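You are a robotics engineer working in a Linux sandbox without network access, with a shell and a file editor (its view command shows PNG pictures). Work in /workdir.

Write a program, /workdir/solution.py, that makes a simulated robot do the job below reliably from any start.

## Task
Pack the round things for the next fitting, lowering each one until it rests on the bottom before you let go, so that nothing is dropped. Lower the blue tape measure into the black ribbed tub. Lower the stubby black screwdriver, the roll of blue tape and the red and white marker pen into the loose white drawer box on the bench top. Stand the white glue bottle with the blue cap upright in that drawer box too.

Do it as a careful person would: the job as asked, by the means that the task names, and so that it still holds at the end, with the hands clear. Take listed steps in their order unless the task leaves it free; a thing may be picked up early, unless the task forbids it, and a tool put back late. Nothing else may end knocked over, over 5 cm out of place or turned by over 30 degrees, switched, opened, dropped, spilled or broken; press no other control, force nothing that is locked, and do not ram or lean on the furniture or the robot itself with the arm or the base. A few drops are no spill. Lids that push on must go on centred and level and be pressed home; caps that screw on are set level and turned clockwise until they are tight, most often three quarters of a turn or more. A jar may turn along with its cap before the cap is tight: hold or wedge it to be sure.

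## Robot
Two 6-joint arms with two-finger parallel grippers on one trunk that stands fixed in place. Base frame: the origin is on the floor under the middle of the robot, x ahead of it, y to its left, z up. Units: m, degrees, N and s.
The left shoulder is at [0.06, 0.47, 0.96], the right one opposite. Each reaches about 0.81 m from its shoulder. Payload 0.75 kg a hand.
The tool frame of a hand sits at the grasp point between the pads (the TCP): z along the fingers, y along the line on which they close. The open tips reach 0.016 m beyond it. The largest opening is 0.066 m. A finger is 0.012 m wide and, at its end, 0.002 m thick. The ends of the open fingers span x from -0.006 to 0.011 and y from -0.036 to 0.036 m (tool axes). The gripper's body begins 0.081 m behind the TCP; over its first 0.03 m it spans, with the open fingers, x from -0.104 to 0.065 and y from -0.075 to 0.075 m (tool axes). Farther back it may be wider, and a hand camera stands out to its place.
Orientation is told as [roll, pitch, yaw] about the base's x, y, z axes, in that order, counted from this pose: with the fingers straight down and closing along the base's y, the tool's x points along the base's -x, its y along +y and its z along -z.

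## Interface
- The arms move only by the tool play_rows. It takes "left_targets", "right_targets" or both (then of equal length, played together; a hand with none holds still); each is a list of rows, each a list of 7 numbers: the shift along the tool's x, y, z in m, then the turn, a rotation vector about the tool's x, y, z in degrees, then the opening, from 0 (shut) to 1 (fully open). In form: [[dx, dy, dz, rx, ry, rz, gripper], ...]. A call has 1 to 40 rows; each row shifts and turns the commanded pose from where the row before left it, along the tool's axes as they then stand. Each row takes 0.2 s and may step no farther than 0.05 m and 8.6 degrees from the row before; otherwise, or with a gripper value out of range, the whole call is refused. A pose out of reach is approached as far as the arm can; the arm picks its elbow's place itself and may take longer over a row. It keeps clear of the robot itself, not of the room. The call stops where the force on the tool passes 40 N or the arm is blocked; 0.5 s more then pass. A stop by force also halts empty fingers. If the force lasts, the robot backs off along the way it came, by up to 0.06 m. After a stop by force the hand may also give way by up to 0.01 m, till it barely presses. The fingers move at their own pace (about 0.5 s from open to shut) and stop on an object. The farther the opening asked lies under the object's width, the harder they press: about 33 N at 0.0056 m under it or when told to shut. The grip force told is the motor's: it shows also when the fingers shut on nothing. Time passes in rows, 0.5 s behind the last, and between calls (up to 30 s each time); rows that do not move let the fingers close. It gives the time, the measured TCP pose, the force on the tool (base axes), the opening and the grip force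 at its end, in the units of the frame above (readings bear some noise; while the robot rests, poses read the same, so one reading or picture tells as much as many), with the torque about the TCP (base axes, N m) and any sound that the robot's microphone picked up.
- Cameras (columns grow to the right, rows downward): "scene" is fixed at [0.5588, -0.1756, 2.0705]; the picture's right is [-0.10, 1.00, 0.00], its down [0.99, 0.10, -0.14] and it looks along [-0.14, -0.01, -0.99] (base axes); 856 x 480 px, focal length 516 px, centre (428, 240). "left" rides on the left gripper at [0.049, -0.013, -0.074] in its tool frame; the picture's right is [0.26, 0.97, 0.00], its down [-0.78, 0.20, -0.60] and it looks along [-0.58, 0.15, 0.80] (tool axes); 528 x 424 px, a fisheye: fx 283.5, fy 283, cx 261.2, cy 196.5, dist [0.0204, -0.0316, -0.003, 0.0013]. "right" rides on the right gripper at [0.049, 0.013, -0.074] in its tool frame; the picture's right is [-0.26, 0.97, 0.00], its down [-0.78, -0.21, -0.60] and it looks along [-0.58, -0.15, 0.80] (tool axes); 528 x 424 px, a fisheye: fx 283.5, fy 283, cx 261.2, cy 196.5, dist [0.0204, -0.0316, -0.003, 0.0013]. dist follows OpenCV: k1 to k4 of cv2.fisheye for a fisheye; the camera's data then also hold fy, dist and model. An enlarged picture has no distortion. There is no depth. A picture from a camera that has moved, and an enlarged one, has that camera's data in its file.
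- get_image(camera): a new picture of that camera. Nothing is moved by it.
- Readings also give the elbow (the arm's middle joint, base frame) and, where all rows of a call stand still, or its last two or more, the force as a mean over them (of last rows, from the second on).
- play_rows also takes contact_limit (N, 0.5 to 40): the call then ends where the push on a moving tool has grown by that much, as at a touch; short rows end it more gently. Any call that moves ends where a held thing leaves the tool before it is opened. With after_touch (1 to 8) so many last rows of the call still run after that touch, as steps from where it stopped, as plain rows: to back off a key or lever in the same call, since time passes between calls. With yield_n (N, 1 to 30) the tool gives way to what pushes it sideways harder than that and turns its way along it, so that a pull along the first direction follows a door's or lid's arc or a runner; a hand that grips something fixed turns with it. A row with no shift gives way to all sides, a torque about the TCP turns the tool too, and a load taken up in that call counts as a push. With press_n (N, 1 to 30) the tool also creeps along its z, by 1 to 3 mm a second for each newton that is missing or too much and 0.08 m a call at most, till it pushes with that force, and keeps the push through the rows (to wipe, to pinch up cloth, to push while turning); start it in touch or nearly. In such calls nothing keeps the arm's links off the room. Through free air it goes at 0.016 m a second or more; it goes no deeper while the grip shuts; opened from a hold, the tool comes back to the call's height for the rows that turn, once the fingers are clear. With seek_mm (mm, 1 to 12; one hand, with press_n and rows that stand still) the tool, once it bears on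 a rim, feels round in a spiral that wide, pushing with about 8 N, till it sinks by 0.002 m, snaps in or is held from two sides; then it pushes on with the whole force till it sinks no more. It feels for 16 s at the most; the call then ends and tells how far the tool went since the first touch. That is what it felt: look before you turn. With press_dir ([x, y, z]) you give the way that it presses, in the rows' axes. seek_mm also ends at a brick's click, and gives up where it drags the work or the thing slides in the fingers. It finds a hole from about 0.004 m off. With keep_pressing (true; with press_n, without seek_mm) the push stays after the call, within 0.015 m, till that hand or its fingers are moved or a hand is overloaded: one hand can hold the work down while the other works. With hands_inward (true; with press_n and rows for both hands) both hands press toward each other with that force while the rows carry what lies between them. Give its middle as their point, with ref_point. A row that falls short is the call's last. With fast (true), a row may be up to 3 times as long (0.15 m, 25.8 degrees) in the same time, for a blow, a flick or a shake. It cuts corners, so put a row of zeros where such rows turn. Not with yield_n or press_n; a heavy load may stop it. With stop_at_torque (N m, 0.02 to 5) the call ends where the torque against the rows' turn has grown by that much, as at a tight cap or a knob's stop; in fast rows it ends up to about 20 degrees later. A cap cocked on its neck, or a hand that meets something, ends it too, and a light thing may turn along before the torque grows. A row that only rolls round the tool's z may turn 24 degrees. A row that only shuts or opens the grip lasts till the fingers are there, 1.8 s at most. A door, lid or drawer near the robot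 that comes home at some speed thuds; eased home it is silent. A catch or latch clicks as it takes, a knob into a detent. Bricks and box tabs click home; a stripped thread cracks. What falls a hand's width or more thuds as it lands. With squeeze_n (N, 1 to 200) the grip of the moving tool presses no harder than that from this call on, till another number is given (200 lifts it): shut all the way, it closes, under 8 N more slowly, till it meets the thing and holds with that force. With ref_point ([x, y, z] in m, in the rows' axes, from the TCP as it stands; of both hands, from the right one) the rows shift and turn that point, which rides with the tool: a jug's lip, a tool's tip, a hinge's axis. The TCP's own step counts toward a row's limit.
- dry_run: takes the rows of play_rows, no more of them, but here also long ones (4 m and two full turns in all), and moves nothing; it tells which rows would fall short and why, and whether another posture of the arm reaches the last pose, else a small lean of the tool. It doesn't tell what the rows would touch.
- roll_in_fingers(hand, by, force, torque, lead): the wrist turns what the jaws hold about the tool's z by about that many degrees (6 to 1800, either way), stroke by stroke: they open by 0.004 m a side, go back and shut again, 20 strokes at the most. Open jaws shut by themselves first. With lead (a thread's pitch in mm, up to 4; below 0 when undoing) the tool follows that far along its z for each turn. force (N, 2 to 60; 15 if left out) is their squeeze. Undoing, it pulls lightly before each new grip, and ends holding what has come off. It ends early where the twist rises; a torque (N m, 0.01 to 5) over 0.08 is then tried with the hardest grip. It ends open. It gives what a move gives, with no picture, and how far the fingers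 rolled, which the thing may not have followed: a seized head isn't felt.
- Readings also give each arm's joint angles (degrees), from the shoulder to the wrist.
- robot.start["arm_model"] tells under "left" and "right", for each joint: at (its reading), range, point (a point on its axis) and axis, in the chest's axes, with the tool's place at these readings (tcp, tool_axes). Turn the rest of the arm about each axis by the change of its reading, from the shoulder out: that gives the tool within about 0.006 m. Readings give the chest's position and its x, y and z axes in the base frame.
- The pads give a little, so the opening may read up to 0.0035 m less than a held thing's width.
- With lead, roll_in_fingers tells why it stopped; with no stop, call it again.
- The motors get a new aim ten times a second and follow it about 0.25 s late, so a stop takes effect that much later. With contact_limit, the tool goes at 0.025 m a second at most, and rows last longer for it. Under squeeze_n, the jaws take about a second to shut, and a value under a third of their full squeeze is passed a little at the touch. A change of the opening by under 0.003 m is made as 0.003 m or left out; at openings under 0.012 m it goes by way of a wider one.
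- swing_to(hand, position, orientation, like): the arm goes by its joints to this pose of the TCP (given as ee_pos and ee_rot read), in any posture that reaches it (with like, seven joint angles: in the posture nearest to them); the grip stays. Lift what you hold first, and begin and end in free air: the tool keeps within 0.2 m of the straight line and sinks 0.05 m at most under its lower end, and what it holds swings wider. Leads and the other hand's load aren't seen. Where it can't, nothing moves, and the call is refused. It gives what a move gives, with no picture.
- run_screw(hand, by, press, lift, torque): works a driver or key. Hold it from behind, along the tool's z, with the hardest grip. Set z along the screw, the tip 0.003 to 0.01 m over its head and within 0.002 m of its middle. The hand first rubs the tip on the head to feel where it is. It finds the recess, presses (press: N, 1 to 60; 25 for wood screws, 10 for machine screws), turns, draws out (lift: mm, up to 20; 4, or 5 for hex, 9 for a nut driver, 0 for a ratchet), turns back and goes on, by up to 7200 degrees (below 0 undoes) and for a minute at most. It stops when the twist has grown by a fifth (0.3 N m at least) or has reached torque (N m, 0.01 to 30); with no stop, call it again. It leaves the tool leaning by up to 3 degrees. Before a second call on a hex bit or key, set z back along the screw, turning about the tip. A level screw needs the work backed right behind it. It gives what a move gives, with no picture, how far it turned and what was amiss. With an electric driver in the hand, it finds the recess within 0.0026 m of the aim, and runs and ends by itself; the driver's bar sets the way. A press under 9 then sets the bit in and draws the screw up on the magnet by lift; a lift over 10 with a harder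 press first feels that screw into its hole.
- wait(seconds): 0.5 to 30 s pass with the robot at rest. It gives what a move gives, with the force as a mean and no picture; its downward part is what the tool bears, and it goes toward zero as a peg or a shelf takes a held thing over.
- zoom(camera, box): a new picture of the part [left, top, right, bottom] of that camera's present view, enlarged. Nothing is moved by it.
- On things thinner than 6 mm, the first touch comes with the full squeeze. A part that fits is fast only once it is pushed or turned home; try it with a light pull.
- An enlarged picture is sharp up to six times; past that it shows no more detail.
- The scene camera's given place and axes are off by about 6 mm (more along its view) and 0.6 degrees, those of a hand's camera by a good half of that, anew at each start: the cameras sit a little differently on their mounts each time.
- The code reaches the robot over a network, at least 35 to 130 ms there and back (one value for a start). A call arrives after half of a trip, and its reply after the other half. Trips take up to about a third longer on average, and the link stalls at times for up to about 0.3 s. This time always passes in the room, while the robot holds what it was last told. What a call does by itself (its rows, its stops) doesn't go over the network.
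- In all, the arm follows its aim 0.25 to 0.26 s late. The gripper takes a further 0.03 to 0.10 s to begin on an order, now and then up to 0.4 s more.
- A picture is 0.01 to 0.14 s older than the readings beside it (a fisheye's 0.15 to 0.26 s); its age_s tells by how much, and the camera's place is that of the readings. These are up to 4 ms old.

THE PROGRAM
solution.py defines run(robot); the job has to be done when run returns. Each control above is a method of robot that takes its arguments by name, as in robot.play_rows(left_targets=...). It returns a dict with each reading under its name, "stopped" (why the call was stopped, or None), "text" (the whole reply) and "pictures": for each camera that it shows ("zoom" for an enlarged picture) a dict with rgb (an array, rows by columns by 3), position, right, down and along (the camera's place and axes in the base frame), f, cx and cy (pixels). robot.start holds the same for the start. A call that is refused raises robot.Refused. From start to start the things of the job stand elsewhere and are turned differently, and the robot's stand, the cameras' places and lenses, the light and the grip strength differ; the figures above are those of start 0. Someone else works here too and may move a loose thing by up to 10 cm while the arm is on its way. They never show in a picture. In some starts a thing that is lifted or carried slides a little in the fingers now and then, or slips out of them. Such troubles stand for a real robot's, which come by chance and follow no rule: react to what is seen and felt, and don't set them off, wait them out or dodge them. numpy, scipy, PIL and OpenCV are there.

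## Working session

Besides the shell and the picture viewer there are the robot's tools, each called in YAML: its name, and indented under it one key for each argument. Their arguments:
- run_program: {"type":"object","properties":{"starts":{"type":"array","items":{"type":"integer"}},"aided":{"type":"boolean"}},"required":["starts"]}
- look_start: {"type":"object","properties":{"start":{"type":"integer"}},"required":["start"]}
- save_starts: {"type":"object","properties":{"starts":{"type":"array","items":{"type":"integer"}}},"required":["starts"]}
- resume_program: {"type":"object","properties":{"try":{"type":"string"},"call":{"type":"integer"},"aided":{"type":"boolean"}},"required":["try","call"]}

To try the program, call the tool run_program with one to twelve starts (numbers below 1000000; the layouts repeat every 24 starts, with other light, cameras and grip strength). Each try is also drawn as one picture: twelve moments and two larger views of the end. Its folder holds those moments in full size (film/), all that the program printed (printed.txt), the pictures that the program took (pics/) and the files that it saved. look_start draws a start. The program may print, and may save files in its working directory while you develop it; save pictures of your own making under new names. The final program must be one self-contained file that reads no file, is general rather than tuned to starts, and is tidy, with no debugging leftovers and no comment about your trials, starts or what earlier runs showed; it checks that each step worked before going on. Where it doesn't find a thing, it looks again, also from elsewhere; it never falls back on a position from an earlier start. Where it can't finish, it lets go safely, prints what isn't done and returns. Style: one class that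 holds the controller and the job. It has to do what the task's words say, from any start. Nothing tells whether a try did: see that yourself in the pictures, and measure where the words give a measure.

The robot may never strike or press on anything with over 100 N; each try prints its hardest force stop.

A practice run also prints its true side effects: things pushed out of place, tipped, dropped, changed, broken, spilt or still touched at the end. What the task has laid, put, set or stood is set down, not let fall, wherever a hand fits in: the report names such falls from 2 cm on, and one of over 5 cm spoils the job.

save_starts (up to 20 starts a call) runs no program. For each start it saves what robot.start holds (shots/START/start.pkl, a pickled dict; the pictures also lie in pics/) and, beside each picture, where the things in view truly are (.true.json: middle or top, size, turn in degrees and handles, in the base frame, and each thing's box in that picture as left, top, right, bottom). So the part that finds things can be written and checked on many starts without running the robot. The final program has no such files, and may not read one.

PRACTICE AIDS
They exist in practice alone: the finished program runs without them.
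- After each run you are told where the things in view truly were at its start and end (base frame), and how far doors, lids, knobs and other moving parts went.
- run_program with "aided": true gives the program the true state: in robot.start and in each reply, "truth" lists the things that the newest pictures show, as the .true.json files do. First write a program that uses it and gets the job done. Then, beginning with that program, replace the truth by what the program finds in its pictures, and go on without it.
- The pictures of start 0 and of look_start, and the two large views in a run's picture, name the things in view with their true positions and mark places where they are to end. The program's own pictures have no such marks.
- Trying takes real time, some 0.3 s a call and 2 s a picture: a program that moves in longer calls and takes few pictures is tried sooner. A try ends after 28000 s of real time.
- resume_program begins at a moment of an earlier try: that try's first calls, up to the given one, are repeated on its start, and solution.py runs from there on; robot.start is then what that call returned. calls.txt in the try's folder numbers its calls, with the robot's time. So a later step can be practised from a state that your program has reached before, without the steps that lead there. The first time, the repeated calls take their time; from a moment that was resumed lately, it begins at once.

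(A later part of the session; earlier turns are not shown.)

```bash
cd /workdir; sed -n 1,470p solution.py
```

```text
"""Packs a tape measure into a tub, and a screwdriver, a roll of tape, a marker and a glue bottle into a drawer box.

The overhead camera measures where everything lies, and its picture of the bench top is the frame of reference.
Each arm is calibrated against that picture by matching the wood grain that its hand camera sees. Every thing is then
moved by a grasp and a resting place that are checked for reach and clearance, and is lowered until it is felt to rest.

Lengths are in metres and angles in radians. A pose is a 4 x 4 matrix; most helpers also take stacks of poses.
"""
import itertools
from collections import Counter
from types import SimpleNamespace as Record

import cv2
import numpy as np
from scipy.optimize import least_squares
from scipy.spatial.transform import Rotation

DEG = np.pi / 180


# ---------------------------------------------------------------------------------------------------------- geometry

def turn(axis, angle):
    """Pose that turns about the x (0), y (1) or z (2) axis."""
    angle = np.asarray(angle, float)
    pose = np.broadcast_to(np.eye(4), angle.shape + (4, 4)).copy()
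    i, j = (axis + 1) % 3, (axis + 2) % 3
    pose[..., i, i] = pose[..., j, j] = np.cos(angle)
    pose[..., j, i], pose[..., i, j] = np.sin(angle), -np.sin(angle)
    return pose


def shift(x=0.0, y=0.0, z=0.0):
    """Pose that shifts without turning."""
    offset = np.stack(np.broadcast_arrays(x, y, z), -1)
    pose = np.broadcast_to(np.eye(4), offset.shape[:-1] + (4, 4)).copy()
    pose[..., :3, 3] = offset
    return pose


def pose_from(position, rotation):
    pose = shift(*np.moveaxis(np.asarray(position, float), -1, 0))
    pose[..., :3, :3] = rotation
    return pose


def pointing_down(yaw=0.0, lean=0.0, roll=0.0):
    """Tool orientation: fingers down, then rolled sideways, leant forward and turned about the vertical."""
    return turn(2, yaw) @ turn(1, -np.asarray(lean)) @ turn(0, roll) @ turn(1, np.pi)


def carry(pose, points):
    """The points, given in a pose's own frame, in the frame outside it."""
    return points @ np.swapaxes(pose[..., :3, :3], -1, -2) + pose[..., None, :3, 3]


def heading(pose):
    return np.arctan2(pose[..., 1, 0], pose[..., 0, 0])


def wrap(angle):
    return (angle + np.pi) % (2 * np.pi) - np.pi


def lattice(*axes):
    """All combinations of the given coordinates, one a row."""
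    return np.stack(np.meshgrid(*axes, indexing="ij"), -1).reshape(-1, len(axes))


def lathe(axis, *profile):
    """Points on a body of revolution about the x (0) or z (2) axis, from pairs of (place on the axis, radius)."""
    angle = np.arange(24) * np.pi / 12
    rings = [np.stack([np.full(24, at), r * np.cos(angle), r * np.sin(angle)], 1) for at, r in profile]
    return np.roll(np.vstack(rings), axis, 1)


def climb(score, start, steps, rounds=5):
    """Pattern search for the parameters with the highest score; the steps are halved in each round."""
    directions = lattice(*[[-1, 0, 1]] * len(steps))
    directions = directions[np.isin(np.abs(directions).sum(1), (1, 2))]
    best, top = np.array(start, float), score(start)
    for halving in range(rounds):
        moves = np.unique(directions * steps, axis=0) / 2 ** halving
        improved = True
        while improved:
            improved = False
            for move in moves:
                value = score(best + move)
                if value > top:
                    best, top, improved = best + move, value, True
    return best, top


# ------------------------------------------------------------------------------------------------------------- robot

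SIDE = {"left": 1, "right": -1}
FULL_OPENING = 0.066
FINGER_X = 0.0022                                       # the fingers' middle line in the tool frame
TIP_CORNERS = np.array([[0.0076, -0.034, 0.016], [0.0076, 0.034, 0.016]])      # as a hand camera sees them, open
PLATFORM_FRONT, PLATFORM_TOP, SHOULDER_TOP = 0.185, 0.84, 1.0
# Working ranges of azimuth, shoulder, elbow, forearm roll, wrist pitch and wrist roll. The elbow stays bent, since
# joint friction reads as a large force on a stretched arm, and the wrist stays away from its singularity.
JOINT_LOW = np.array([-120, -45, 41, -100, 22, -165]) * DEG
JOINT_HIGH = np.array([120, 66, 150, 100, 120, 165]) * DEG
FAST, MODERATE, SLOW, CREEP = 0.035, 0.02, 0.01, 0.006          # metres a row
JOINT_COMFORT = np.array([5, 5, 20, 50, 15, 60]) * DEG           # nearer to the ends of the ranges, a pose costs more
HOVER = {"pick": 0.08, "bench": 0.05, "tub": 0.1, "box": 0.125}  # the hand comes straight down from these heights
GAPS = np.array([2, 4, 6, 8, 10, 13, 16, 20, 25, 30]) / 1000    # the steps in which room is measured
SLIDE = 0.02                                                    # a load may come to hang that much lower on the way
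RELAY_COST = 2.0                                                # what it costs to put a thing down and take it anew
MOST_TRIES = 8                                                  # for each thing
# Poses of the left hand from which it looks at the bench: x, y, z, and yaw and lean in degrees. The right mirrors them.
LOOKOUTS = [(0.29, 0.27, 1.07, -70, 0), (0.33, 0.36, 1.07, 10, 0), (0.37, 0.30, 1.07, -85, 20),
            (0.33, 0.10, 1.06, 25, 0), (0.34, 0.08, 1.06, -100, 15)]
FAR_LOOKOUTS = [(0.48, 0.24, 1.08, -25, 5), (0.5, 0.45, 1.1, 45, 0)]        # for a search: into the box, and outward


def forward(arm, joints):
    """Tool pose for the joint angles."""
    q = np.moveaxis(np.asarray(joints), -1, 0)
    upper, fore, hand = (shift(z=length) for length in arm.links)
    return (shift(*arm.shoulder) @ turn(2, q[0]) @ turn(1, q[1]) @ upper @ turn(1, q[2]) @ fore
            @ turn(2, q[3]) @ turn(1, q[4]) @ turn(2, q[5]) @ hand)


def wrist_offset(arm, tool):
    return tool[..., :3, 3] - arm.links[2] * tool[..., :3, 2] - arm.shoulder


def inverse(arm, tool):
    """Joint angles for a tool pose, elbow up. A pose out of reach gives a straight elbow."""
    upper, fore, _ = arm.links
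    x, y, z = np.moveaxis(wrist_offset(arm, tool), -1, 0)
    azimuth = np.arctan2(y, x)
    elbow = np.arccos(np.clip((x * x + y * y + z * z - upper ** 2 - fore ** 2) / (2 * upper * fore), -1, 1))
    shoulder = np.arctan2(np.hypot(x, y), z) - np.arctan2(fore * np.sin(elbow), upper + fore * np.cos(elbow))
    w = turn(1, -shoulder - elbow) @ turn(2, -azimuth) @ tool
    return np.stack([azimuth, shoulder, elbow, np.arctan2(w[..., 1, 2], w[..., 0, 2]),
                     np.arccos(np.clip(w[..., 2, 2], -1, 1)), np.arctan2(w[..., 2, 1], -w[..., 2, 0])], -1)


def lean_into_reach(arm, tools):
    """The poses, each leant outward about its TCP by as much as it takes to keep the elbow bent."""
    tools = tools.copy()
    outward = tools[:, :3, 3] - arm.shoulder
    azimuth = np.arctan2(outward[:, 1], outward[:, 0])
    nudge = (turn(2, azimuth) @ turn(1, -0.5 * DEG) @ turn(2, -azimuth))[:, :3, :3]
    for _ in range(60):
        stretched = inverse(arm, tools)[:, 2] < JOINT_LOW[2]
        if not stretched.any():
            break
        tools[stretched, :3, :3] = nudge[stretched] @ tools[stretched, :3, :3]
    return tools


def trailing(joints, direction):
    """How far each joint comes to rest behind its command, from friction and weight, after moving in that direction."""
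    weight = np.sin(joints[1])
    return np.where(direction > 0, [0.1, 0.23 - 0.67 * weight, 0.1, 0.2, 0.1, 0.1],
                    [-0.1, -1.33 - 1.85 * weight, -0.77, -0.2, -0.35, -0.1]) * DEG


def sweep(arm, start, end):
    """Closely spaced tool poses from start to end, going round the shoulder and never unwinding the wrist."""
    def polar(tool):
        x, y, z = tool[:3, 3] - arm.shoulder
        roll, pitch, yaw = Rotation.from_matrix((tool @ turn(1, np.pi))[:3, :3]).as_euler("xyz")
        azimuth, wrist = np.arctan2(y, x), inverse(arm, tool)[5]
        return np.array([np.hypot(x, y), azimuth, z, wrap(yaw - azimuth + wrist) - wrist, -pitch, roll])

    a, b = polar(start), polar(end)
    count = int(np.linalg.norm((b - a) * [1, 0.6, 1, 0.12, 0.2, 0.2]) / 0.008) + 2
    radius, azimuth, z, yaw, lean, roll = np.linspace(a, b, count).T
    places = shift(*arm.shoulder) @ shift(radius * np.cos(azimuth), radius * np.sin(azimuth), z)
    return lean_into_reach(arm, places @ pointing_down(azimuth + yaw, lean, roll))


def finger_points(opening):
    """Points on the outline of both wedge-shaped fingers, in the tool frame."""
    depth, across, outer = lattice(np.linspace(0, 0.09, 10), [-1, 0, 1], [0, 1]).T
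    half_width = np.interp(depth, [0, 0.071, 0.09], [0.006, 0.029, 0.022])
    flank = opening / 2 + np.where(outer, np.interp(depth, [0, 0.066], [0.003, 0.029]), 0.001 + 0.07 * depth)
    return np.stack([np.stack([FINGER_X + across * half_width, side * flank, 0.016 - depth], 1) for side in (-1, 1)])


HAND_POINTS = np.vstack([
    lattice([-0.02, FINGER_X, 0.024], np.linspace(-0.077, 0.077, 13), [-0.075]),            # finger rail
    lattice([-0.033, 0.037], np.linspace(-0.077, 0.077, 9), [-0.1]),
    lattice([0.035, 0.05, 0.066], [-0.024, -0.008, 0.008, 0.024], [-0.073, -0.092]),        # hand camera
    lattice([-0.107, -0.085, -0.06], [-0.025, 0, 0.025], [-0.096, -0.13]),                  # bracket
    lattice([-0.033, 0, 0.033], [-0.033, 0.033], np.linspace(-0.115, -0.235, 7)),           # wrist
])


# ------------------------------------------------------------------------------------------------------------ things

BENCH = 0.82
BOX_HALF, BOX_WALL, BOX_RUNNER, BOX_HEIGHT, BOX_FLOOR = np.array([0.2525, 0.1725]), 0.0135, 0.011, 0.1, 0.008
TUB_INNER, TUB_RIM, TUB_RADIUS, TUB_HEIGHT, TUB_FLOOR = 0.048, 0.061, 0.067, 0.071, 0.004
FLOOR = {"bench": BENCH, "tub": BENCH + TUB_FLOOR, "box": BENCH + BOX_FLOOR}
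CLUTTER_HEIGHT = 0.04                                   # of the tools and parts that lie about
WALL_GAP = 0.11                                         # from the bench's left edge to the wall of the room
JOB = {"tape measure": "tub", "screwdriver": "box", "tape roll": "box", "marker": "box", "glue bottle": "box"}
STEP = {"tape measure": 1, "screwdriver": 2, "tape roll": 2, "marker": 2, "glue bottle": 3}

UNSEEN, WOOD, WHITE, DARK, BLUE, RED = range(6)
# For each paint: how well a pixel of each label above agrees with it, and the mix of the logarithms of red, green
# and blue that steps up at its edge.
PAINT = {"black": ((0, -1, -0.5, 1, 0, -1), (-1.3, 0, 0)), "black or blue": ((0, -0.5, 0, 1, 1, -1), (-1.5, 0, 0.3)),
         "blue": ((0, -1, -1, 0, 1, -1), (-1.5, 0, 0.75)), "red": ((0, -0.5, -0.5, -0.5, -1, 1), (1.5, -1.7, 0)),
         "white": ((0, -0.5, 1, 0, 0, 0), (-1.5, 0, 3)), "steel": ((0, 0, 1, 1, 1, -1), (-3, 0, 1)),
         "hole": ((0, 1, 1, 0, -1, 0), (1.5, 0, -0.75))}


def tape_case():
    """Points on the tape measure's case: an arch on a flat foot, with a disc on either side."""
    angle = np.arange(9) * np.pi / 8
    arch = np.stack([0.034 * np.cos(angle) - 0.001, 0.031 + 0.034 * np.sin(angle)], 1)
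    x, z = np.vstack([arch, [[-0.035, 0.015], [-0.032, 0], [-0.01, 0], [0.013, 0], [0.036, 0], [0.036, 0.018]]]).T
    discs = carry(shift(z=0.034) @ turn(0, 90 * DEG), lathe(2, (-0.0175, 0.021), (0.0175, 0.021)))
    return np.vstack([np.stack([x, np.full(len(x), y), z], 1) for y in (-0.0145, 0.0145)] + [discs])


# parts: convex pieces with their paint and their weight in a match, in the order in which they cover each other.
# rests: the ways in which the thing can lie, first the one that it is to end in.
# key: the labels, the place and the inner, outer and surrounding radius of the patch by which it is first spotted.
# squeeze: how hard the fingers close on it, in newtons.
SHAPES = {
    "tub": Record(
        parts=[("black", 0.3, lathe(2, (0, 0.054), (0.071, 0.067))), ("black", 0.7, lathe(2, (0.071, 0.067)))],
        rests=[shift()], round=True, key=((DARK, BLUE), (0, 0, 0.06), 0.025, 0.06, 0.08)),
    "tape measure": Record(
        parts=[("black or blue", 0.75, tape_case()),
               ("blue", 0.25, carry(shift(0.02, 0, 0.057) @ turn(1, 33 * DEG),
                                    lathe(2, (0, 0.0085), (0.003, 0.0075))))],
        rests=[shift()], round=False, key=((DARK, BLUE), (0, 0, 0.05), 0, 0.016, 0.045), squeeze=30),
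    "screwdriver": Record(
        parts=[("steel", 0.3, carry(shift(z=-0.005), lathe(0, (0, 0.003), (0.0475, 0.003)))),
               ("black", 0.7, lathe(0, (-0.0475, 0.011), (-0.042, 0.016), (-0.028, 0.0175), (0.003, 0.012)))],
        rests=[shift(z=0.0165)], round=False, key=((DARK,), (-0.023, 0, 0), 0, 0.016, 0.032), squeeze=30),
    "tape roll": Record(
        parts=[("blue", 0.7, lathe(2, (0, 0.055), (0.024, 0.055))), ("hole", 0.3, lathe(2, (0.024, 0.041)))],
        rests=[shift()], round=True, key=((BLUE,), (0, 0, 0.02), 0.043, 0.054, 0.065), squeeze=25),
    "marker": Record(
        parts=[("white", 0.35, lathe(0, (-0.058, 0.008), (0.018, 0.008))),
               ("red", 0.45, lathe(0, (0.021, 0.0092), (0.0675, 0.0085))),
               ("red", 0.2, lathe(0, (-0.0675, 0.007), (-0.059, 0.007)))],
        rests=[shift(z=0.009)], round=False, key=((RED,), (0.044, 0, 0), 0, 0.009, 0.026), squeeze=30),
    "glue bottle": Record(
        parts=[("white", 0.3, lathe(2, (0, 0.026), (0.005, 0.028), (0.11, 0.028), (0.127, 0.015))),
               ("blue", 0.4, lathe(2, (0.127, 0.014), (0.142, 0.014))),
               ("blue", 0.3, lathe(2, (0.142, 0.0095), (0.17, 0.0085)))],
        rests=[shift(), shift(x=-0.085, z=0.028) @ turn(1, 90 * DEG)], round=True,
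        key=((BLUE,), (0, 0, 0.142), 0, 0.011, 0.035), squeeze=20),
}

# The grips on each thing, in its own frame: x and y of the place that is gripped, the height of the fingertips, the
# tool z that comes over that place, the width there, a cost, and the tool's leans in degrees with their costs.
LEANS = {0: 0, 14: 0.1, -14: 0.2, 28: 0.4, -28: 0.6, 40: 1.0, -40: 1.2}
GRIPS = {
    "tape measure": [(0, 0, 0.031, 0, 0.032, 0, LEANS)],
    "screwdriver": [(-0.026, 0, -0.0115, 0, 0.035, 0, LEANS)],
    "tape roll": [(0, 0.0465, 0.006, -0.004, 0.017, 0, {0: 0, 12: 0.2, -12: 0.3, 24: 0.7, -24: 0.9, 34: 1.5})],
    "marker": [(x, 0, -0.007, 0, 0.017, cost, LEANS) for x, cost in ((0.002, 0), (-0.035, 0.6), (0.038, 0.6))],
    "glue bottle": [(0, 0, 0.128, 0.008, 0.028, 0, {30: 0, 42: 0.1, 15: 0.3, 52: 0.6}),
                    (0, 0, 0.065, 0.002, 0.056, 1.5, {52: 0, 45: 0.3, 60: 0.3})],
}
# Less sure grips, for a thing that lies so close to something that the fingers have no room for the others.
SPARE_GRIPS = {
    "tape measure": [(0, 0, 0.045, 0.006, 0.031, 3, LEANS)],
    "screwdriver": [(-0.005, 0, -0.009, 0.004, 0.029, 3, LEANS), (0.024, 0, -0.012, 0.008, 0.005, 6, LEANS)],
    "marker": [(x, 0, -0.006, 0.006, 0.017, 3, LEANS) for x in (-0.054, 0.058)],
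}


def outline_points(name):
    """Points on a thing's surface, close enough together for judging clearances."""
    pieces = []
    for *_, points in SHAPES[name].parts:
        first, second = np.array_split(points, 2)
        pieces += [points[::3], ((first + second) / 2)[::4]]
    return np.vstack(pieces)


def grips_on(name, spare):
    """The ways to hold a thing: its pose in the tool frame, the width gripped and a cost."""
    for x, y, tips, pad, width, cost, leans in GRIPS[name] + (SPARE_GRIPS.get(name, []) if spare else []):
        for yaw, lean in itertools.product((0,) if SHAPES[name].round else (0, 180), leans):
            attitude = pointing_down(yaw * DEG, lean * DEG)
            ahead = carry(attitude, np.array([[FINGER_X, 0, pad]]))[0]
            lowest = carry(attitude, finger_points(width)[0])[:, 2].min()
            tool = shift(x - ahead[0], y - ahead[1], tips - lowest) @ attitude
            yield Record(name=name, pose=np.linalg.inv(tool), width=width, cost=cost + leans[lean])


def gaps_to(name, poses, points):
    """How far each set of points (columns) stays from the thing at each of its resting poses (rows)."""
    outline = outline_points(name)
    low, high = outline.min(0), outline.max(0)
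    radius = (high - low)[1] / 2
    gaps = []
    for inverse_pose in np.linalg.inv(poses):
        x, y, z = np.moveaxis(carry(inverse_pose, points), -1, 0)
        aside = np.hypot(x - np.clip(x, low[0] + radius, high[0] - radius), y) - radius
        gaps.append(np.maximum(aside, z - high[2]).min(-1))
    return np.array(gaps)


def clearance(terrain, points):
    """The widest of the GAPS that each set of points keeps from the terrain, or zero."""
    ceilings = terrain.ceilings[cells_of(points)]
    return np.append(0, GAPS)[(points[..., 2:] > ceilings).all(-2).sum(-1)]


def crowding(gap, least, ample):
    """Cost of a gap: none if it is ample, 1 at its least, and out of the question below that."""
    return np.where(gap < least, np.inf, (np.maximum(ample - gap, 0) / (ample - least)) ** 2)


# ---------------------------------------------------------------------------------------------------------- pictures

MAP_CORNER, MAP_SIZE = np.array([0.1, -0.8]), np.array([0.85, 1.55])        # the part of the room that is mapped
CELL = 0.002                                            # the size of the map's cells
WOOD_COLOUR = np.array([190.0, 140.0, 95.0])            # pictures are balanced so that the bench top has this colour
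FISHEYE_RIM = 1.05                                      # in focal lengths; beyond it a hand camera's picture fades out


def view_of(picture):
    """A picture with its camera: lens data, and a pose whose x, y and z are right, down and along."""
    axes = Rotation.from_matrix(np.stack([picture[key] for key in ("right", "down", "along")], 1)).as_matrix()
    return Record(rgb=picture["rgb"], pose=pose_from(picture["position"], axes), dist=picture.get("dist"),
                  focal=np.array([picture["f"], picture.get("fy", picture["f"])]),
                  centre=np.array([picture["cx"], picture["cy"]]), gain=np.ones(3), hidden=[])


def project(view, points):
    """Pixel coordinates of the points; whole numbers are the middles of pixels."""
    local = (points - view.pose[:3, 3]) @ view.pose[:3, :3]
    if view.dist is None:
        scale = 1 / np.maximum(local[..., 2:], 1e-3)
    else:
        radius = np.linalg.norm(local[..., :2], axis=-1, keepdims=True) + 1e-9
        angle = np.arctan2(radius, local[..., 2:])
        scale = angle * np.polyval([*view.dist[::-1], 1], np.minimum(angle, 1.5) ** 2) / radius
    return local[..., :2] * scale * view.focal + view.centre - 0.5


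def sample(view, points):
    """The balanced colours that the view shows at a grid of points; black where it doesn't reach.

    Where red is burnt out it is kept above blue, since the gain would otherwise tint the highlights.
    """
    pixels = project(view, points).astype(np.float32)
    raw = cv2.remap(view.rgb, pixels[..., 0], pixels[..., 1], cv2.INTER_LINEAR, borderMode=cv2.BORDER_REPLICATE)
    inside = ((pixels >= 0) & (pixels <= np.array(view.rgb.shape[1::-1]) - 1)).all(-1)
    if view.dist is not None:
        inside &= np.linalg.norm((pixels - view.centre) / view.focal, axis=-1) < FISHEYE_RIM
    colours = (raw + 1.0) * view.gain * inside[..., None]
    colours[..., 0] = np.maximum(colours[..., 0], (raw[..., 0] > 240) * 1.2 * colours[..., 2])
    return colours.astype(np.float32)


def cells_of(points):
    """Rows and columns of the map's cells under the points."""
    cells = np.clip((points[..., :2] - MAP_CORNER) / CELL + 0.5, 0, MAP_SIZE / CELL - 1).astype(int)
    return cells[..., 0], cells[..., 1]


def map_points(step=CELL, height=BENCH):
    x, y = (corner + step * np.arange(round(size / step)) for corner, size in zip(MAP_CORNER, MAP_SIZE))
    return lattice(x, y, [height]).reshape(len(x), len(y), 3)


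def disc(radius):
    """A round patch of the map's cells."""
    size = round(radius / CELL)
    return (np.hypot(*np.mgrid[-size:size + 1, -size:size + 1]) < size + 0.4).astype(np.uint8)


def balance(colours):
    """The gain that gives the wood its standard colour. The wood is the warmest of the common bright colours."""
    colours = colours.reshape(-1, 3) + 1.0
    bright = colours[colours[:, 0] > 0.5 * np.percentile(colours[:, 0], 90)]
    coolness = bright[:, 2] / bright[:, 0]
    return WOOD_COLOUR / np.median(bright[np.abs(coolness - np.percentile(coolness, 20)) < 0.05], 0)


def label(colours):
    red, green, blue = np.moveaxis(cv2.GaussianBlur(colours, (0, 0), 0.7), -1, 0)
    wood = blue < np.interp(green, [35, 50, 100, 200], [0.5, 0.72, 0.76, 0.82]) * green
    return np.select([colours[..., 0] == 0, blue > 0.92 * red + 5, (green < 0.6 * red) & (red > 90), wood, red < 115],
                     [UNSEEN, BLUE, RED, WOOD, DARK], WHITE).astype(np.uint8)


def grain(colours):
    """The fine pattern of the wood at even contrast, zero off the wood, and where the wood is."""
    def blur(image, sigma):
        return cv2.GaussianBlur(image, (0, 0), sigma)

    wood = cv2.erode((label(blur(colours, 1.5) * (colours > 0)) == WOOD).astype(np.uint8), np.ones((7, 7), np.uint8))
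    wood = wood.astype(np.float32)
    light = np.log(colours[..., 1] + 0.5 * colours[..., 2] + 8) * wood
    detail = (blur(light, 1.3) / (blur(wood, 1.3) + 1e-4) - blur(light, 5) / (blur(wood, 5) + 1e-4)) * wood
    contrast = np.sqrt(blur(detail ** 2, 12) / (blur(wood, 12) + 1e-3)) + 0.004
    return np.tanh(detail / contrast / 2), wood


def fill(canvas, pixels, value):
    """Fills the convex hull of the pixels, and gives its corners."""
    hull = cv2.convexHull(np.round(np.clip(pixels, -2000, 2000) * 16).astype(np.int32))
    cv2.fillConvexPoly(canvas, hull, value, shift=4)
    return hull[:, 0] / 16


def walk_round(corners, count=40):
    """Evenly spaced points on a convex polygon, and the outward normals there."""
    loop = np.vstack([corners, corners[:1]])
    distance = np.concatenate([[0], np.cumsum(np.hypot(*np.diff(loop, axis=0).T))])
    points = np.stack([np.interp(np.arange(count) / count * distance[-1], distance, values) for values in loop.T], 1)
    across = (np.roll(points, -1, 0) - np.roll(points, 1, 0))[:, ::-1] * [1, -1]
    return points, across / (np.hypot(*across.T)[:, None] + 1e-9)


def appraise(near, name, pose):
    """How well a thing at that pose explains a close-up: its parts must have their colours and edges, and end there.

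    The score is 1 at the best. With it come the shares of the thing that are seen, and that show bare ground instead.
    """
    parts, canvas = SHAPES[name].parts, np.zeros_like(near.labels)
    outlines = [fill(canvas, project(near, carry(pose, points)), 6 * number)
                for number, (*_, points) in enumerate(parts, 1)]
    coded = canvas + near.labels
    counts = cv2.calcHist([coded], [0], None, [24], [0, 24]).reshape(4, 6)[1:]
    match = Record(score=0, seen=0, bare=0)
    larger_tool = (DARK, RED) if near.in_box else (DARK, RED, WHITE)        # what would show beyond a look-alike part
    for number, ((paint, weight, _), outline, count) in enumerate(zip(parts, outlines, counts), 1):
        agreement, mix = PAINT[paint]
        points, normals = walk_round(outline)
        probes = (points + np.array([-2.5, -1, 1, 2.5, 6])[:, None, None] * normals).astype(np.float32)
        inside, *_, outside = cv2.remap(coded, probes, None, cv2.INTER_NEAREST)
        exposed = inside // 6 <= number
        shades = cv2.remap(near.shades, probes, None, cv2.INTER_LINEAR, borderValue=(np.nan,) * 3) @ mix
        spill = np.isin(outside, larger_tool) * (name in ("tape measure", "screwdriver"))
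        edges = (np.tanh(shades[0] + shades[1] - shades[2] - shades[3]) - spill)[exposed]
        share = count / (count.sum() + 1e-9)
        match.score += weight * 0.4 * (share @ agreement) / max(share[WOOD:].sum(), 0.6)
        match.score += weight * 0.6 * np.nansum(edges) / max(np.isfinite(edges).sum(), 0.5 * len(edges), 10)
        match.seen += weight * share[WOOD:].sum()
        match.bare += weight * (share[WOOD] * (agreement[WOOD] < 0) + share[WHITE] * (near.in_box and paint == "black"))
    return match


# --------------------------------------------------------------------------------------------------- controller and job

class Packer:
    """Does the job. A step that doesn't work out raises RuntimeError, and the job then starts from a new survey."""

    def __init__(self, robot):
        self.robot = robot
        self.reading = robot.start
        self.arms = {hand: self.new_arm(hand) for hand in SIDE}
        self.things = {}            # what the last survey found: name -> pose, way of resting, height of its support
        self.scene = self.bench_grain = None
        self.bench_corner, self.clutter = shift(0.2, 0.5), np.zeros(map_points().shape[:2], bool)
        self.tries = Counter()      # by name: how often a move has been tried,
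        self.relays = Counter()     # how often the thing has been laid on the bench,
        self.delays = Counter()     # how often no move was found for it,
        self.alarms = Counter()     # and how often it seemed to have been moved
        self.lowered = set()        # the things that have been set down in their containers
```

```bash
cd /workdir; sed -n 470,900p solution.py
```

```text
    def new_arm(self, hand):
        """An arm as its motors tell it ("read"), as it truly is ("true"), and the state of its control."""
        model, start = self.robot.start["arm_model"][hand], self.robot.start
        places = np.array([model["point"][1], model["point"][3], model["point"][5], model["tcp"]])
        links = np.linalg.norm(np.diff(places, axis=0), axis=1)
        read = Record(shoulder=places[0] + start["chest position"], links=links)
        tool = self.read_tool(hand)
        return Record(hand=hand, read=read, true=read, offsets=np.zeros(6), errors=np.zeros(16),
                      mount=np.linalg.inv(tool) @ view_of(start["pictures"][hand]).pose, mount_error=np.eye(4),
                      gain=None, sightings=[], tip_pixels=None, command=tool, adrift=True,
                      opening=FULL_OPENING, held=None)

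    # ---- seeing

    def photograph_scene(self):
        """The overhead view at twice its resolution, put together from four enlarged quarters."""
        height, width = self.robot.start["pictures"]["scene"]["rgb"].shape[:2]
        quarters = [[view_of(self.robot.zoom(camera="scene", box=[x, y, x + width // 2, y + height // 2])
                             ["pictures"]["zoom"]) for x in (0, width // 2)] for y in (0, height // 2)]
        view = quarters[0][0]
        view.rgb = np.vstack([np.hstack([quarter.rgb for quarter in row]) for row in quarters])
        view.gain = balance(sample(view, map_points(0.005)[20:120]))
        return view

    def photograph_from(self, arm):
        """The hand camera's view, from where that camera is believed to be, with what the hand hides."""
        view = view_of(self.robot.get_image(camera=arm.hand)["pictures"][arm.hand])
        view.joints = inverse(arm.read, view.pose @ np.linalg.inv(arm.mount))
        view.pose = self.camera_pose(arm, view.joints)
        view.gain = balance(view.rgb) if arm.gain is None else arm.gain
        tool = forward(arm.true, view.joints + arm.offsets)
        view.hidden = list(carry(tool, finger_points(self.reading[f"{arm.hand}_width"])[:, :48]))
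        if arm.held:
            view.hidden += [carry(tool @ arm.held.pose, points) for *_, points in SHAPES[arm.held.name].parts]
        return view

    @staticmethod
    def camera_pose(arm, joints):
        return forward(arm.true, joints + arm.offsets) @ arm.mount_error @ arm.mount

    def close_up(self, view, centre, radius, dark=False):
        """An undistorted view of the surroundings of a point at a millimetre a pixel, as labels and log colours.

        Unseen is what the hand or the box's walls hide, and the dark floor beyond the bench if a dark thing is sought.
        """
        eye, size = view.pose[:3, 3], int(radius * 1000)
        aim = Rotation.align_vectors([centre - eye], [[0, 0, 1]])[0].as_matrix()
        focal = np.linalg.norm(centre - eye) * 1000
        near = Record(pose=pose_from(eye, aim), dist=None, focal=focal, centre=size + 0.5,
                      in_box=self.support_at(centre) > BENCH)
        down, right = (np.mgrid[:2 * size, :2 * size] - size) / focal
        rays = np.stack([right, down, np.ones_like(down)], -1) @ aim.T
        colours = sample(view, eye + rays)
        near.labels, hidden = label(colours), np.zeros(down.shape, np.uint8)
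        for points in view.hidden:
            fill(hidden, project(near, points), 1)
        near.labels[cv2.dilate(hidden, np.ones((9, 9), np.uint8)) > 0] = UNSEEN
        ground, level, rim = (eye + rays * (height - eye[2]) / np.minimum(rays[..., 2:], -1e-3)
                              for height in (BENCH, centre[2], BENCH + BOX_HEIGHT))
        if centre[2] < BENCH + BOX_HEIGHT:
            least, most = np.sort([self.depth_in_box(level), self.depth_in_box(rim)], 0)
            near.labels[(least < 0.002) & (most > -BOX_WALL - 0.002)] = UNSEEN
        if dark:
            near.labels[(self.bench_margin(ground) < 0.002) & (near.labels != BLUE)] = UNSEEN
        near.shades = np.log(cv2.GaussianBlur(colours, (0, 0), 0.6) + 10)
        near.shades[near.labels == UNSEEN] = np.nan
        return near

    def bench_margin(self, points):
        """How far inside the bench top's edges the points lie."""
        return (carry(np.linalg.inv(self.bench_corner), points)[..., :2] * [1, -1]).min(-1)

    def survey(self):
        """Finds the bench, the box and the things in a new overhead picture."""
        self.scene = self.photograph_scene()
        if self.bench_grain is None:
            self.bench_corner = self.find_bench(label(sample(self.scene, map_points())))
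            self.bench_grain = grain(sample(self.scene, map_points(0.001)))[0]
        expected, self.things = self.things, {}
        self.find_things([self.scene], expected)
        self.clutter = self.find_clutter()

    @staticmethod
    def find_bench(labels):
        """The pose of the bench top's front left corner; to the right and to the back the top goes beyond reach."""
        wood = cv2.morphologyEx((labels == WOOD).astype(np.uint8), cv2.MORPH_OPEN, np.ones((5, 5), np.uint8))
        _, regions, sizes, _ = cv2.connectedComponentsWithStats(wood)
        wood = np.isin(regions, 1 + np.flatnonzero(sizes[1:, cv2.CC_STAT_AREA] > 2000))
        points = map_points()[wood]
        if len(points) < 10000:
            raise RuntimeError("the bench top can't be seen")
        edges = []
        for yaw in np.arange(-5, 5.1, 0.25) * DEG:
            x, y, _ = carry(turn(2, -yaw), points).T
            front, left = np.percentile(x, 0.2), np.percentile(y, 99.8)
            edges.append(((x < front + 0.006).sum() + (y > left - 0.006).sum(), yaw, front, left))
        _, yaw, front, left = max(edges)
        return turn(2, yaw) @ shift(front, left)

    def find_things(self, views, expected=()):
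        """Adds to the known things those that are still missing, show in a view and are contradicted by none."""
        if box := self.things.get("box") or self.find_box(views):
            self.things["box"] = box
        else:
            return
        missing = self.missing()
        found = [thing for view in views for thing in self.matches(missing, view, expected)]
        for thing in sorted(found, key=lambda thing: -thing.quality):
            if thing.quality > 0.5 and thing.name not in self.things and not self.is_taken(thing):
                if all(self.bareness(thing, view) <= 0.3 for view in views):
                    self.things[thing.name] = thing
        for view in views:
            if "tub" in self.things and "tape measure" in missing:
                self.look_into_tub(view)

    def matches(self, names, view, expected):
        """What could be the named things.

        It counts for a match if it is where it was expected, and against it if it lies fallen over, above all if the
        thing hasn't been handled yet.
        """
        points = map_points()
        labels = label(sample(view, points))
        labels[(self.bench_margin(points) < 0) & (labels < BLUE)] = UNSEEN
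        spots = [(name, spot) for name in names for spot in self.spot(name, points, labels)]
        found = [thing for name, spot in spots for thing in self.fit(name, view, spot)]
        found += [self.refit(self.look_at(expected[name], view), expected[name]) for name in names if name in expected]
        for thing in found:
            stayed = thing.name in expected and np.linalg.norm((thing.pose - expected[thing.name].pose)[:3, 3]) < 0.012
            thing.quality += 0.08 * stayed - thing.way * (0.06 if self.tries[thing.name] else 0.15)
        return found

    def look_into_tub(self, view):
        """Against the black tub, only the tape measure's blue trim shows that it is in there."""
        tub = self.things["tub"].pose
        near = self.close_up(view, tub[:3, 3] + [0, 0, TUB_HEIGHT], TUB_RADIUS + 0.02)
        mouth = np.zeros_like(near.labels)
        fill(mouth, project(near, carry(tub, lathe(2, (TUB_HEIGHT, TUB_RIM - 0.004)))), 1)
        if np.count_nonzero(near.labels[mouth > 0] == BLUE) > 150:
            self.things["tape measure"] = Record(name="tape measure", pose=tub @ shift(z=TUB_FLOOR), way=0,
                                                 support=FLOOR["tub"])

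    def missing(self):
        """What is neither found nor held."""
        return [name for name in ("box", *SHAPES) if name not in self.things and not self.holder_of(name)]

    def search(self):
        """Looks for the missing things with the hand cameras, from several sides."""
        views = []
        for arm in self.arms.values():
            if not arm.held:
                views += [self.look_from(arm, lookout) for lookout in LOOKOUTS + FAR_LOOKOUTS]
                self.park(arm)
        for view in views:
            view.hidden += [carry(thing.pose, points) for other, thing in self.things.items() if other in JOB
                            for *_, points in SHAPES[other].parts]
        self.find_things([self.scene] + views)
        self.clutter = self.find_clutter()

    def look_from(self, arm, lookout):
        x, y, z, yaw, lean = lookout
        side = SIDE[arm.hand]
        self.travel(arm, shift(x, side * y, z) @ pointing_down(side * yaw * DEG, lean * DEG), FULL_OPENING)
        return self.photograph_from(arm)

    def is_taken(self, thing):
        """Whether the thing's place is taken, by a wall of the box or by a known thing that explains what is seen."""
        depths = self.depth_in_box(carry(thing.pose, outline_points(thing.name)))
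        if depths.max() > 0.008 - BOX_WALL and depths.min() < -0.008:
            return True
        key = carry(thing.pose, np.array([SHAPES[thing.name].key[1]]))[0, :2]
        return any(np.linalg.norm(carry(other.pose, np.array([SHAPES[name].key[1]]))[0, :2] - key) < 0.02
                   for name, other in self.things.items() if name in JOB and thing.name in JOB)

    @staticmethod
    def find_box(views):
        """The box, found by its rim, which is wood-coloured all round a white inside; None if it doesn't show."""
        colours = np.array([sample(view, map_points(CELL, BENCH + BOX_HEIGHT)) for view in views])
        coolness, lit = colours[..., 2] / (colours[..., 1] + 1e-3), colours[..., 0] > 100
        warmth = (np.clip((0.815 - coolness) / 0.09, -0.5, 0.5) * lit).sum(0) / lit.sum(0).clip(1).astype(np.float32)
        along, depth = lattice(np.linspace(-0.95, 0.95, 40), [0.002, 0.005, 0.009]).T
        inner = BOX_HALF - BOX_WALL
        bands = np.array([np.vstack([np.roll(np.stack([side * (inner[k] + out * depth), along * inner[1 - k]], 1), k, 1)
                                     for k in (0, 1) for side in (-1, 1)]) for out in (1, -1)])

        def contrast(place):
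            cells = ((bands @ turn(2, place[2])[:2, :2].T + place[:2] - MAP_CORNER) / CELL).astype(np.float32)
            on_rim, inside = cv2.remap(warmth, cells[..., 1], cells[..., 0], cv2.INTER_LINEAR)
            return np.mean(on_rim - inside)

        coarse, guesses = cv2.resize(warmth, None, fx=0.5, fy=0.5, interpolation=cv2.INTER_AREA), []
        for yaw in np.arange(0, 180, 2) * DEG:
            kernel = np.zeros((161, 161), np.float32)
            cells = np.round(bands @ turn(2, yaw)[:2, :2].T / (2 * CELL)).astype(int) + 80
            kernel[cells[..., 0], cells[..., 1]] = [[1], [-1]]
            _, top, _, (column, row) = cv2.minMaxLoc(cv2.filter2D(coarse, -1, kernel, borderType=cv2.BORDER_CONSTANT))
            guesses.append((top, *(MAP_CORNER + 2 * CELL * np.array([row, column])), yaw))
        (x, y, yaw), quality = climb(contrast, np.array(max(guesses)[1:]), [0.004, 0.004, DEG])
        return Record(pose=shift(x, y, BENCH) @ turn(2, yaw)) if quality > 0.3 else None

    @staticmethod
    def spot(name, points, labels):
        """A few places on the bench top in line with a patch of the thing's key colour and size."""
        colours, _, inner, outer, around = SHAPES[name].key
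        radius = np.hypot(*np.mgrid[-48:49, -48:49]) * 0.002
        patch, ring = (radius >= inner) & (radius <= outer), (radius > around) & (radius < around + 0.012)
        kernel = patch / patch.sum() - 0.7 * ring / ring.sum()
        response = cv2.filter2D(np.isin(labels, colours).astype(np.float32), -1, kernel.astype(np.float32))
        response[points[..., 0] > 0.85] = 0
        spots = []
        while len(spots) < 6 and response.max() > 0.35:
            column, row = cv2.minMaxLoc(response)[3]
            spots.append(points[row, column])
            cv2.circle(response, (column, row), 22, 0, -1)
        return spots

    def fit(self, name, view, spot):
        """For each way of resting and either way round, the thing's pose near the spot that best matches the view."""
        shape, eye = SHAPES[name], view.pose[:3, 3]
        for way, rest in enumerate(shape.rests):
            key = carry(rest, np.array([shape.key[1]]))[0]
            support = self.support_at(spot + (eye - spot) * key[2] / (eye[2] - BENCH))
            place = spot + (eye - spot) * (support + key[2] - BENCH) / (eye[2] - BENCH)
            radius = np.linalg.norm(outline_points(name) - shape.key[1], axis=1).max() + 0.03
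            near = self.close_up(view, place, radius, name in ("tub", "tape measure", "screwdriver"))
            offsets, yaws = np.array([-0.007, 0, 0.007]), np.arange(1 if shape.round and way == 0 else 24) * 15 * DEG
            x, y, yaws = lattice(place[0] + offsets, place[1] + offsets, yaws).T
            poses = shift(x, y, support) @ turn(2, yaws) @ shift(*-key[:2]) @ rest
            scores = np.array([appraise(near, name, pose).score for pose in poses])
            for index in {scores.argmax(), np.argmax(scores - (np.cos(yaws - yaws[scores.argmax()]) > 0))}:
                if scores[index] > 0.15:
                    yield self.refit(near, Record(name=name, pose=poses[index], way=way, support=support))

    @staticmethod
    def refit(near, thing):
        """The thing, slid and turned on its support to where it best matches a close-up, with the match's quality."""
        name, middle = thing.name, thing.pose[:3, 3]

        def pose_at(move):
            return shift(*middle) @ shift(move[0], move[1]) @ turn(2, move[2]) @ shift(*-middle) @ thing.pose

        steps = [0.008, 0.008, 0 if SHAPES[name].round and thing.way == 0 else 14 * DEG]
        move, quality = climb(lambda move: appraise(near, name, pose_at(move)).score, np.zeros(3), steps)
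        seen = appraise(near, name, pose_at(move)).seen
        return Record(**{**vars(thing), "pose": pose_at(move), "quality": quality - max(0.6 - seen, 0)})

    def support_at(self, place):
        """Height of what a thing at that place rests on."""
        return FLOOR["box" if self.depth_in_box(place[None])[0] > 0 else "bench"]

    def depth_in_box(self, points):
        """How far inside the box's walls the points lie, seen from above."""
        local = carry(np.linalg.inv(self.things["box"].pose), points)
        return (BOX_HALF - BOX_WALL - np.abs(local[..., :2])).min(-1)

    def find_clutter(self):
        """Map of all that lies on the bench, less the known things and their shadows. Small pale patches are sun."""
        labels = label(sample(self.scene, map_points()))
        known, eye = np.zeros_like(labels), self.scene.pose[:3, 3]
        box = lattice([-1, 1], [-1, 1], [0, 1]) * [BOX_HALF[0] + BOX_RUNNER, BOX_HALF[1], BOX_HEIGHT]
        for name, thing in self.things.items():
            outline = carry(thing.pose, box if name == "box" else outline_points(name))
            shadow = eye + (outline - eye) * (BENCH - eye[2]) / (outline[:, 2:] - eye[2])
            fill(known, (shadow[:, 1::-1] - MAP_CORNER[::-1]) / CELL, 1)
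        known = np.where(labels == WHITE, cv2.dilate(known, disc(0.006)), cv2.dilate(known, disc(0.016)))
        other = (labels > WOOD) & (known == 0) & (self.bench_margin(map_points()) > 0.01)
        other = cv2.morphologyEx(other.astype(np.uint8), cv2.MORPH_OPEN, disc(0.004))
        _, regions, sizes, _ = cv2.connectedComponentsWithStats(other)
        coloured = np.bincount(regions.ravel(), labels.ravel() > WHITE)
        return (other > 0) & ((coloured > 25) | (sizes[:, cv2.CC_STAT_AREA] * CELL ** 2 > 0.012))[regions]

    def look_at(self, thing, view):
        """A close-up of the place where a thing is believed to be."""
        name = thing.name
        outline = carry(thing.pose, outline_points(name))
        middle = (outline.min(0) + outline.max(0)) / 2
        radius = np.linalg.norm(outline - middle, axis=1).max() + 0.03
        return self.close_up(view, middle, radius, DARK in SHAPES[name].key[0])

    def bareness(self, thing, view):
        """The share of where the thing is believed to be over which the view shows bare ground."""
        return appraise(self.look_at(thing, view), thing.name, thing.pose).bare

    def confirm(self, name, deviation, limit):
        """Raises the alarm if a thing seems to have been moved. If that keeps happening, the limit is too tight."""
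        if deviation > limit * max(1, self.alarms[name]):
            self.alarms[name] += 1
            raise RuntimeError(f"the {name} is no longer where it was")

    def check_scene(self, arm, name):
        """Makes sure that all is still where it was surveyed; the named thing or container is seen from close by."""
        overhead = view_of(self.robot.get_image(camera="scene")["pictures"]["scene"])
        overhead.gain = self.scene.gain
        for other in filter(self.things.get, SHAPES):
            self.confirm(other, self.bareness(self.things[other], overhead), 0.3)
        if box := self.find_box([overhead]):
            corners = lattice([-1, 1], [-1, 1], [0]) * [*BOX_HALF, 0]
            before, now = carry(self.things["box"].pose, corners), carry(box.pose, corners)
            self.confirm("box", np.linalg.norm(before[:, None] - now, axis=-1).min(1).max(), 0.012)
        view = self.photograph_from(arm)
        self.refine_calibration(arm, view)
        if name in SHAPES:
            self.confirm(name, self.bareness(self.things[name], view), 0.2)

    # ---- calibrating

    def calibrate(self, arm):
        """Learns where the hand truly is, from pictures of the bench top taken in different postures."""
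        views = [self.look_from(arm, lookout) for lookout in LOOKOUTS]
        gain = np.median([view.gain for view in views], 0)
        for view in views:
            view.gain = gain
        arm.tip_pixels = self.find_tips(arm, views)
        for search in (80, 25, 6):
            for view in views:
                view.pose = self.camera_pose(arm, view.joints)
            arm.sightings = [sighting for view in views if (sighting := self.match_grain(view, search))]
            misfit = self.fit_arm(arm)
        if len(arm.sightings) < 3 or misfit > 0.0015:
            raise RuntimeError(f"the {arm.hand} hand's pictures don't match the bench top")
        arm.gain = gain

    def refine_calibration(self, arm, view):
        sighting = self.match_grain(view, 6)
        if sighting:
            arm.sightings.append(sighting)
            self.fit_arm(arm)
            view.pose = self.camera_pose(arm, view.joints)

    @staticmethod
    def find_tips(arm, views):
        """Pixels of the two fingertips: the corners of what stays dark in all the views."""
        brightest = np.max([cv2.GaussianBlur(view.rgb, (0, 0), 0.8).max(2) for view in views], 0)
        camera, tips = Record(**{**vars(views[0]), "pose": arm.mount}), []
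        for corner in TIP_CORNERS:
            expected, beyond = project(camera, np.array([corner, corner + [0.001, -0.03 * corner[1], 0.001]]))
            left, top = (expected - 40).astype(int)
            window = brightest[top:top + 100, left:left + 80]
            dark = (window < np.percentile(window, [5, 70]).mean()).astype(np.uint8)
            _, regions, sizes, _ = cv2.connectedComponentsWithStats(dark)
            finger = np.argwhere(regions == 1 + np.argmax(sizes[1:, cv2.CC_STAT_AREA]))[:, ::-1] + [left, top]
            tips.append(finger[np.argsort(finger @ (beyond - expected))[-3:]].mean(0))
        return Record(camera=camera, pixels=np.array(tips))

    def match_grain(self, view, search):
        """Rays of a hand camera, and the points of the bench top at which their patches of wood grain are found."""
        eye, half = view.pose[:3, 3], 28 if search > 10 else 18
        reach = int(min(0.35, 1.6 * (eye[2] - BENCH)) * 1000)
        border = half + search
        middle = ((eye[:2] - MAP_CORNER) * 1000).astype(int)
        low, high = np.maximum(middle - reach, 0), np.minimum(middle + reach, self.bench_grain.shape)
        points = map_points(0.001)[low[0]:high[0], low[1]:high[1]]
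        seen, wood = grain(sample(view, points))
        known = np.pad(self.bench_grain, border)[low[0]:, low[1]:]
        believed, found = [], []
        for i, j in itertools.product(*(range(half, size - half, half) for size in seen.shape)):
            patch = np.s_[i - half:i + half, j - half:j + half]
            if wood[patch].mean() > 0.6:
                scores = cv2.matchTemplate(known[i:i + 2 * border, j:j + 2 * border], seen[patch], cv2.TM_CCORR_NORMED)
                _, top, _, (column, row) = cv2.minMaxLoc(scores)
                if top > 0.2 and 0 < min(row, column) and max(row, column) < 2 * search:
                    slopes = scores[row - 1:row + 2, column], scores[row, column - 1:column + 2]
                    fraction = [(a - c) / (2 * (a - 2 * b + c) - 1e-9) for a, b, c in slopes]
                    believed.append(points[i, j])
                    found.append(points[i, j, :2] + (np.array([row, column]) + fraction - search) / 1000)
        if len(found) < 20:
            return None
        believed, found = np.array(believed), np.array(found)
        agree = cv2.findHomography(believed[:, :2], found, cv2.RANSAC, 0.003 if search > 10 else 0.0012)[1].ravel() > 0
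        if agree.sum() < max(20, 0.4 * len(agree)):
            return None
        return Record(joints=view.joints, rays=(believed[agree] - eye) @ view.pose[:3, :3], points=found[agree])

    def fit_arm(self, arm):
        """Fits the errors of joints, camera mount, shoulder and scale to all sightings; gives the typical misfit."""
        spread = np.array([0.02, 0.01, 0.01, 0.05, 0.05, 0.05,              # of the joints' offsets
                           0.005, 0.005, 0.005, 0.006, 0.006, 0.006,        # of the camera's shift and turn
                           0.015, 0.015, 0.002, 0.007])                     # of the shoulder's place, and of the scale

        def adopt(errors):
            arm.errors, e = errors, errors * spread
            arm.offsets = e[:6]
            eye = arm.mount[:3, 3]
            arm.mount_error = pose_from(eye + e[6:9], Rotation.from_rotvec(e[9:12]).as_matrix()) @ shift(*-eye)
            arm.true = Record(shoulder=arm.read.shoulder + e[12:15], links=arm.read.links * (1 + e[15]))

        def misses():
            cameras = self.camera_pose(arm, np.reshape([sighting.joints for sighting in arm.sightings], (-1, 6)))
            for camera, sighting in zip(cameras, arm.sightings):
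                rays = sighting.rays @ camera[:3, :3].T
                yield (camera[:2, 3] + rays[:, :2] * (BENCH - camera[2, 3]) / rays[:, 2:] - sighting.points).ravel()

        def residuals(errors):
            adopt(errors)
            arm.tip_pixels.camera.pose = arm.mount_error @ arm.mount
            tips = project(arm.tip_pixels.camera, TIP_CORNERS) - arm.tip_pixels.pixels
            bench = [2 * np.arcsinh(miss / 0.001) / np.sqrt(len(miss)) * 3 for miss in misses()]
            return np.concatenate([errors, np.arcsinh(tips.ravel() / 2) * 2, *bench])

        adopt(least_squares(residuals, arm.errors).x)
        return np.median([np.median(np.abs(miss)) for miss in misses()] or [np.inf])

    # ---- moving

    def read_tool(self, hand):
        """The tool's pose as the motors read it."""
        rotation = Rotation.from_euler("xyz", self.reading[f"{hand}_ee_rot"], degrees=True).as_matrix()
        return pose_from(self.reading[f"{hand}_ee_pos"], rotation) @ pointing_down()

    def joints(self, arm):
        return inverse(arm.read, self.read_tool(arm.hand))

    def tool(self, arm):
        """The tool's true pose."""
        return forward(arm.true, self.joints(arm) + arm.offsets)

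    def play(self, arm, commands, openings, **options):
        """Sends the hand through the commanded poses, one a row."""
        steps = np.linalg.inv(np.concatenate([[arm.command], commands[:-1]])) @ commands
        rows = np.column_stack([steps[:, :3, 3], Rotation.from_matrix(steps[:, :3, :3]).as_rotvec(degrees=True),
                                np.broadcast_to(openings, len(steps)) / FULL_OPENING])
        for first in range(0, len(rows), 40):
            self.reading = self.robot.play_rows(**{f"{arm.hand}_targets": rows[first:first + 40].tolist()}, **options)
            arm.command = commands[first:first + 40][-1]
            if stop := self.reading["stopped"]:
                arm.command, arm.adrift = self.read_tool(arm.hand), True
                self.reading = self.robot.wait(seconds=1)
                self.check_hold(arm)
                raise RuntimeError(stop)
        self.check_hold(arm)
```

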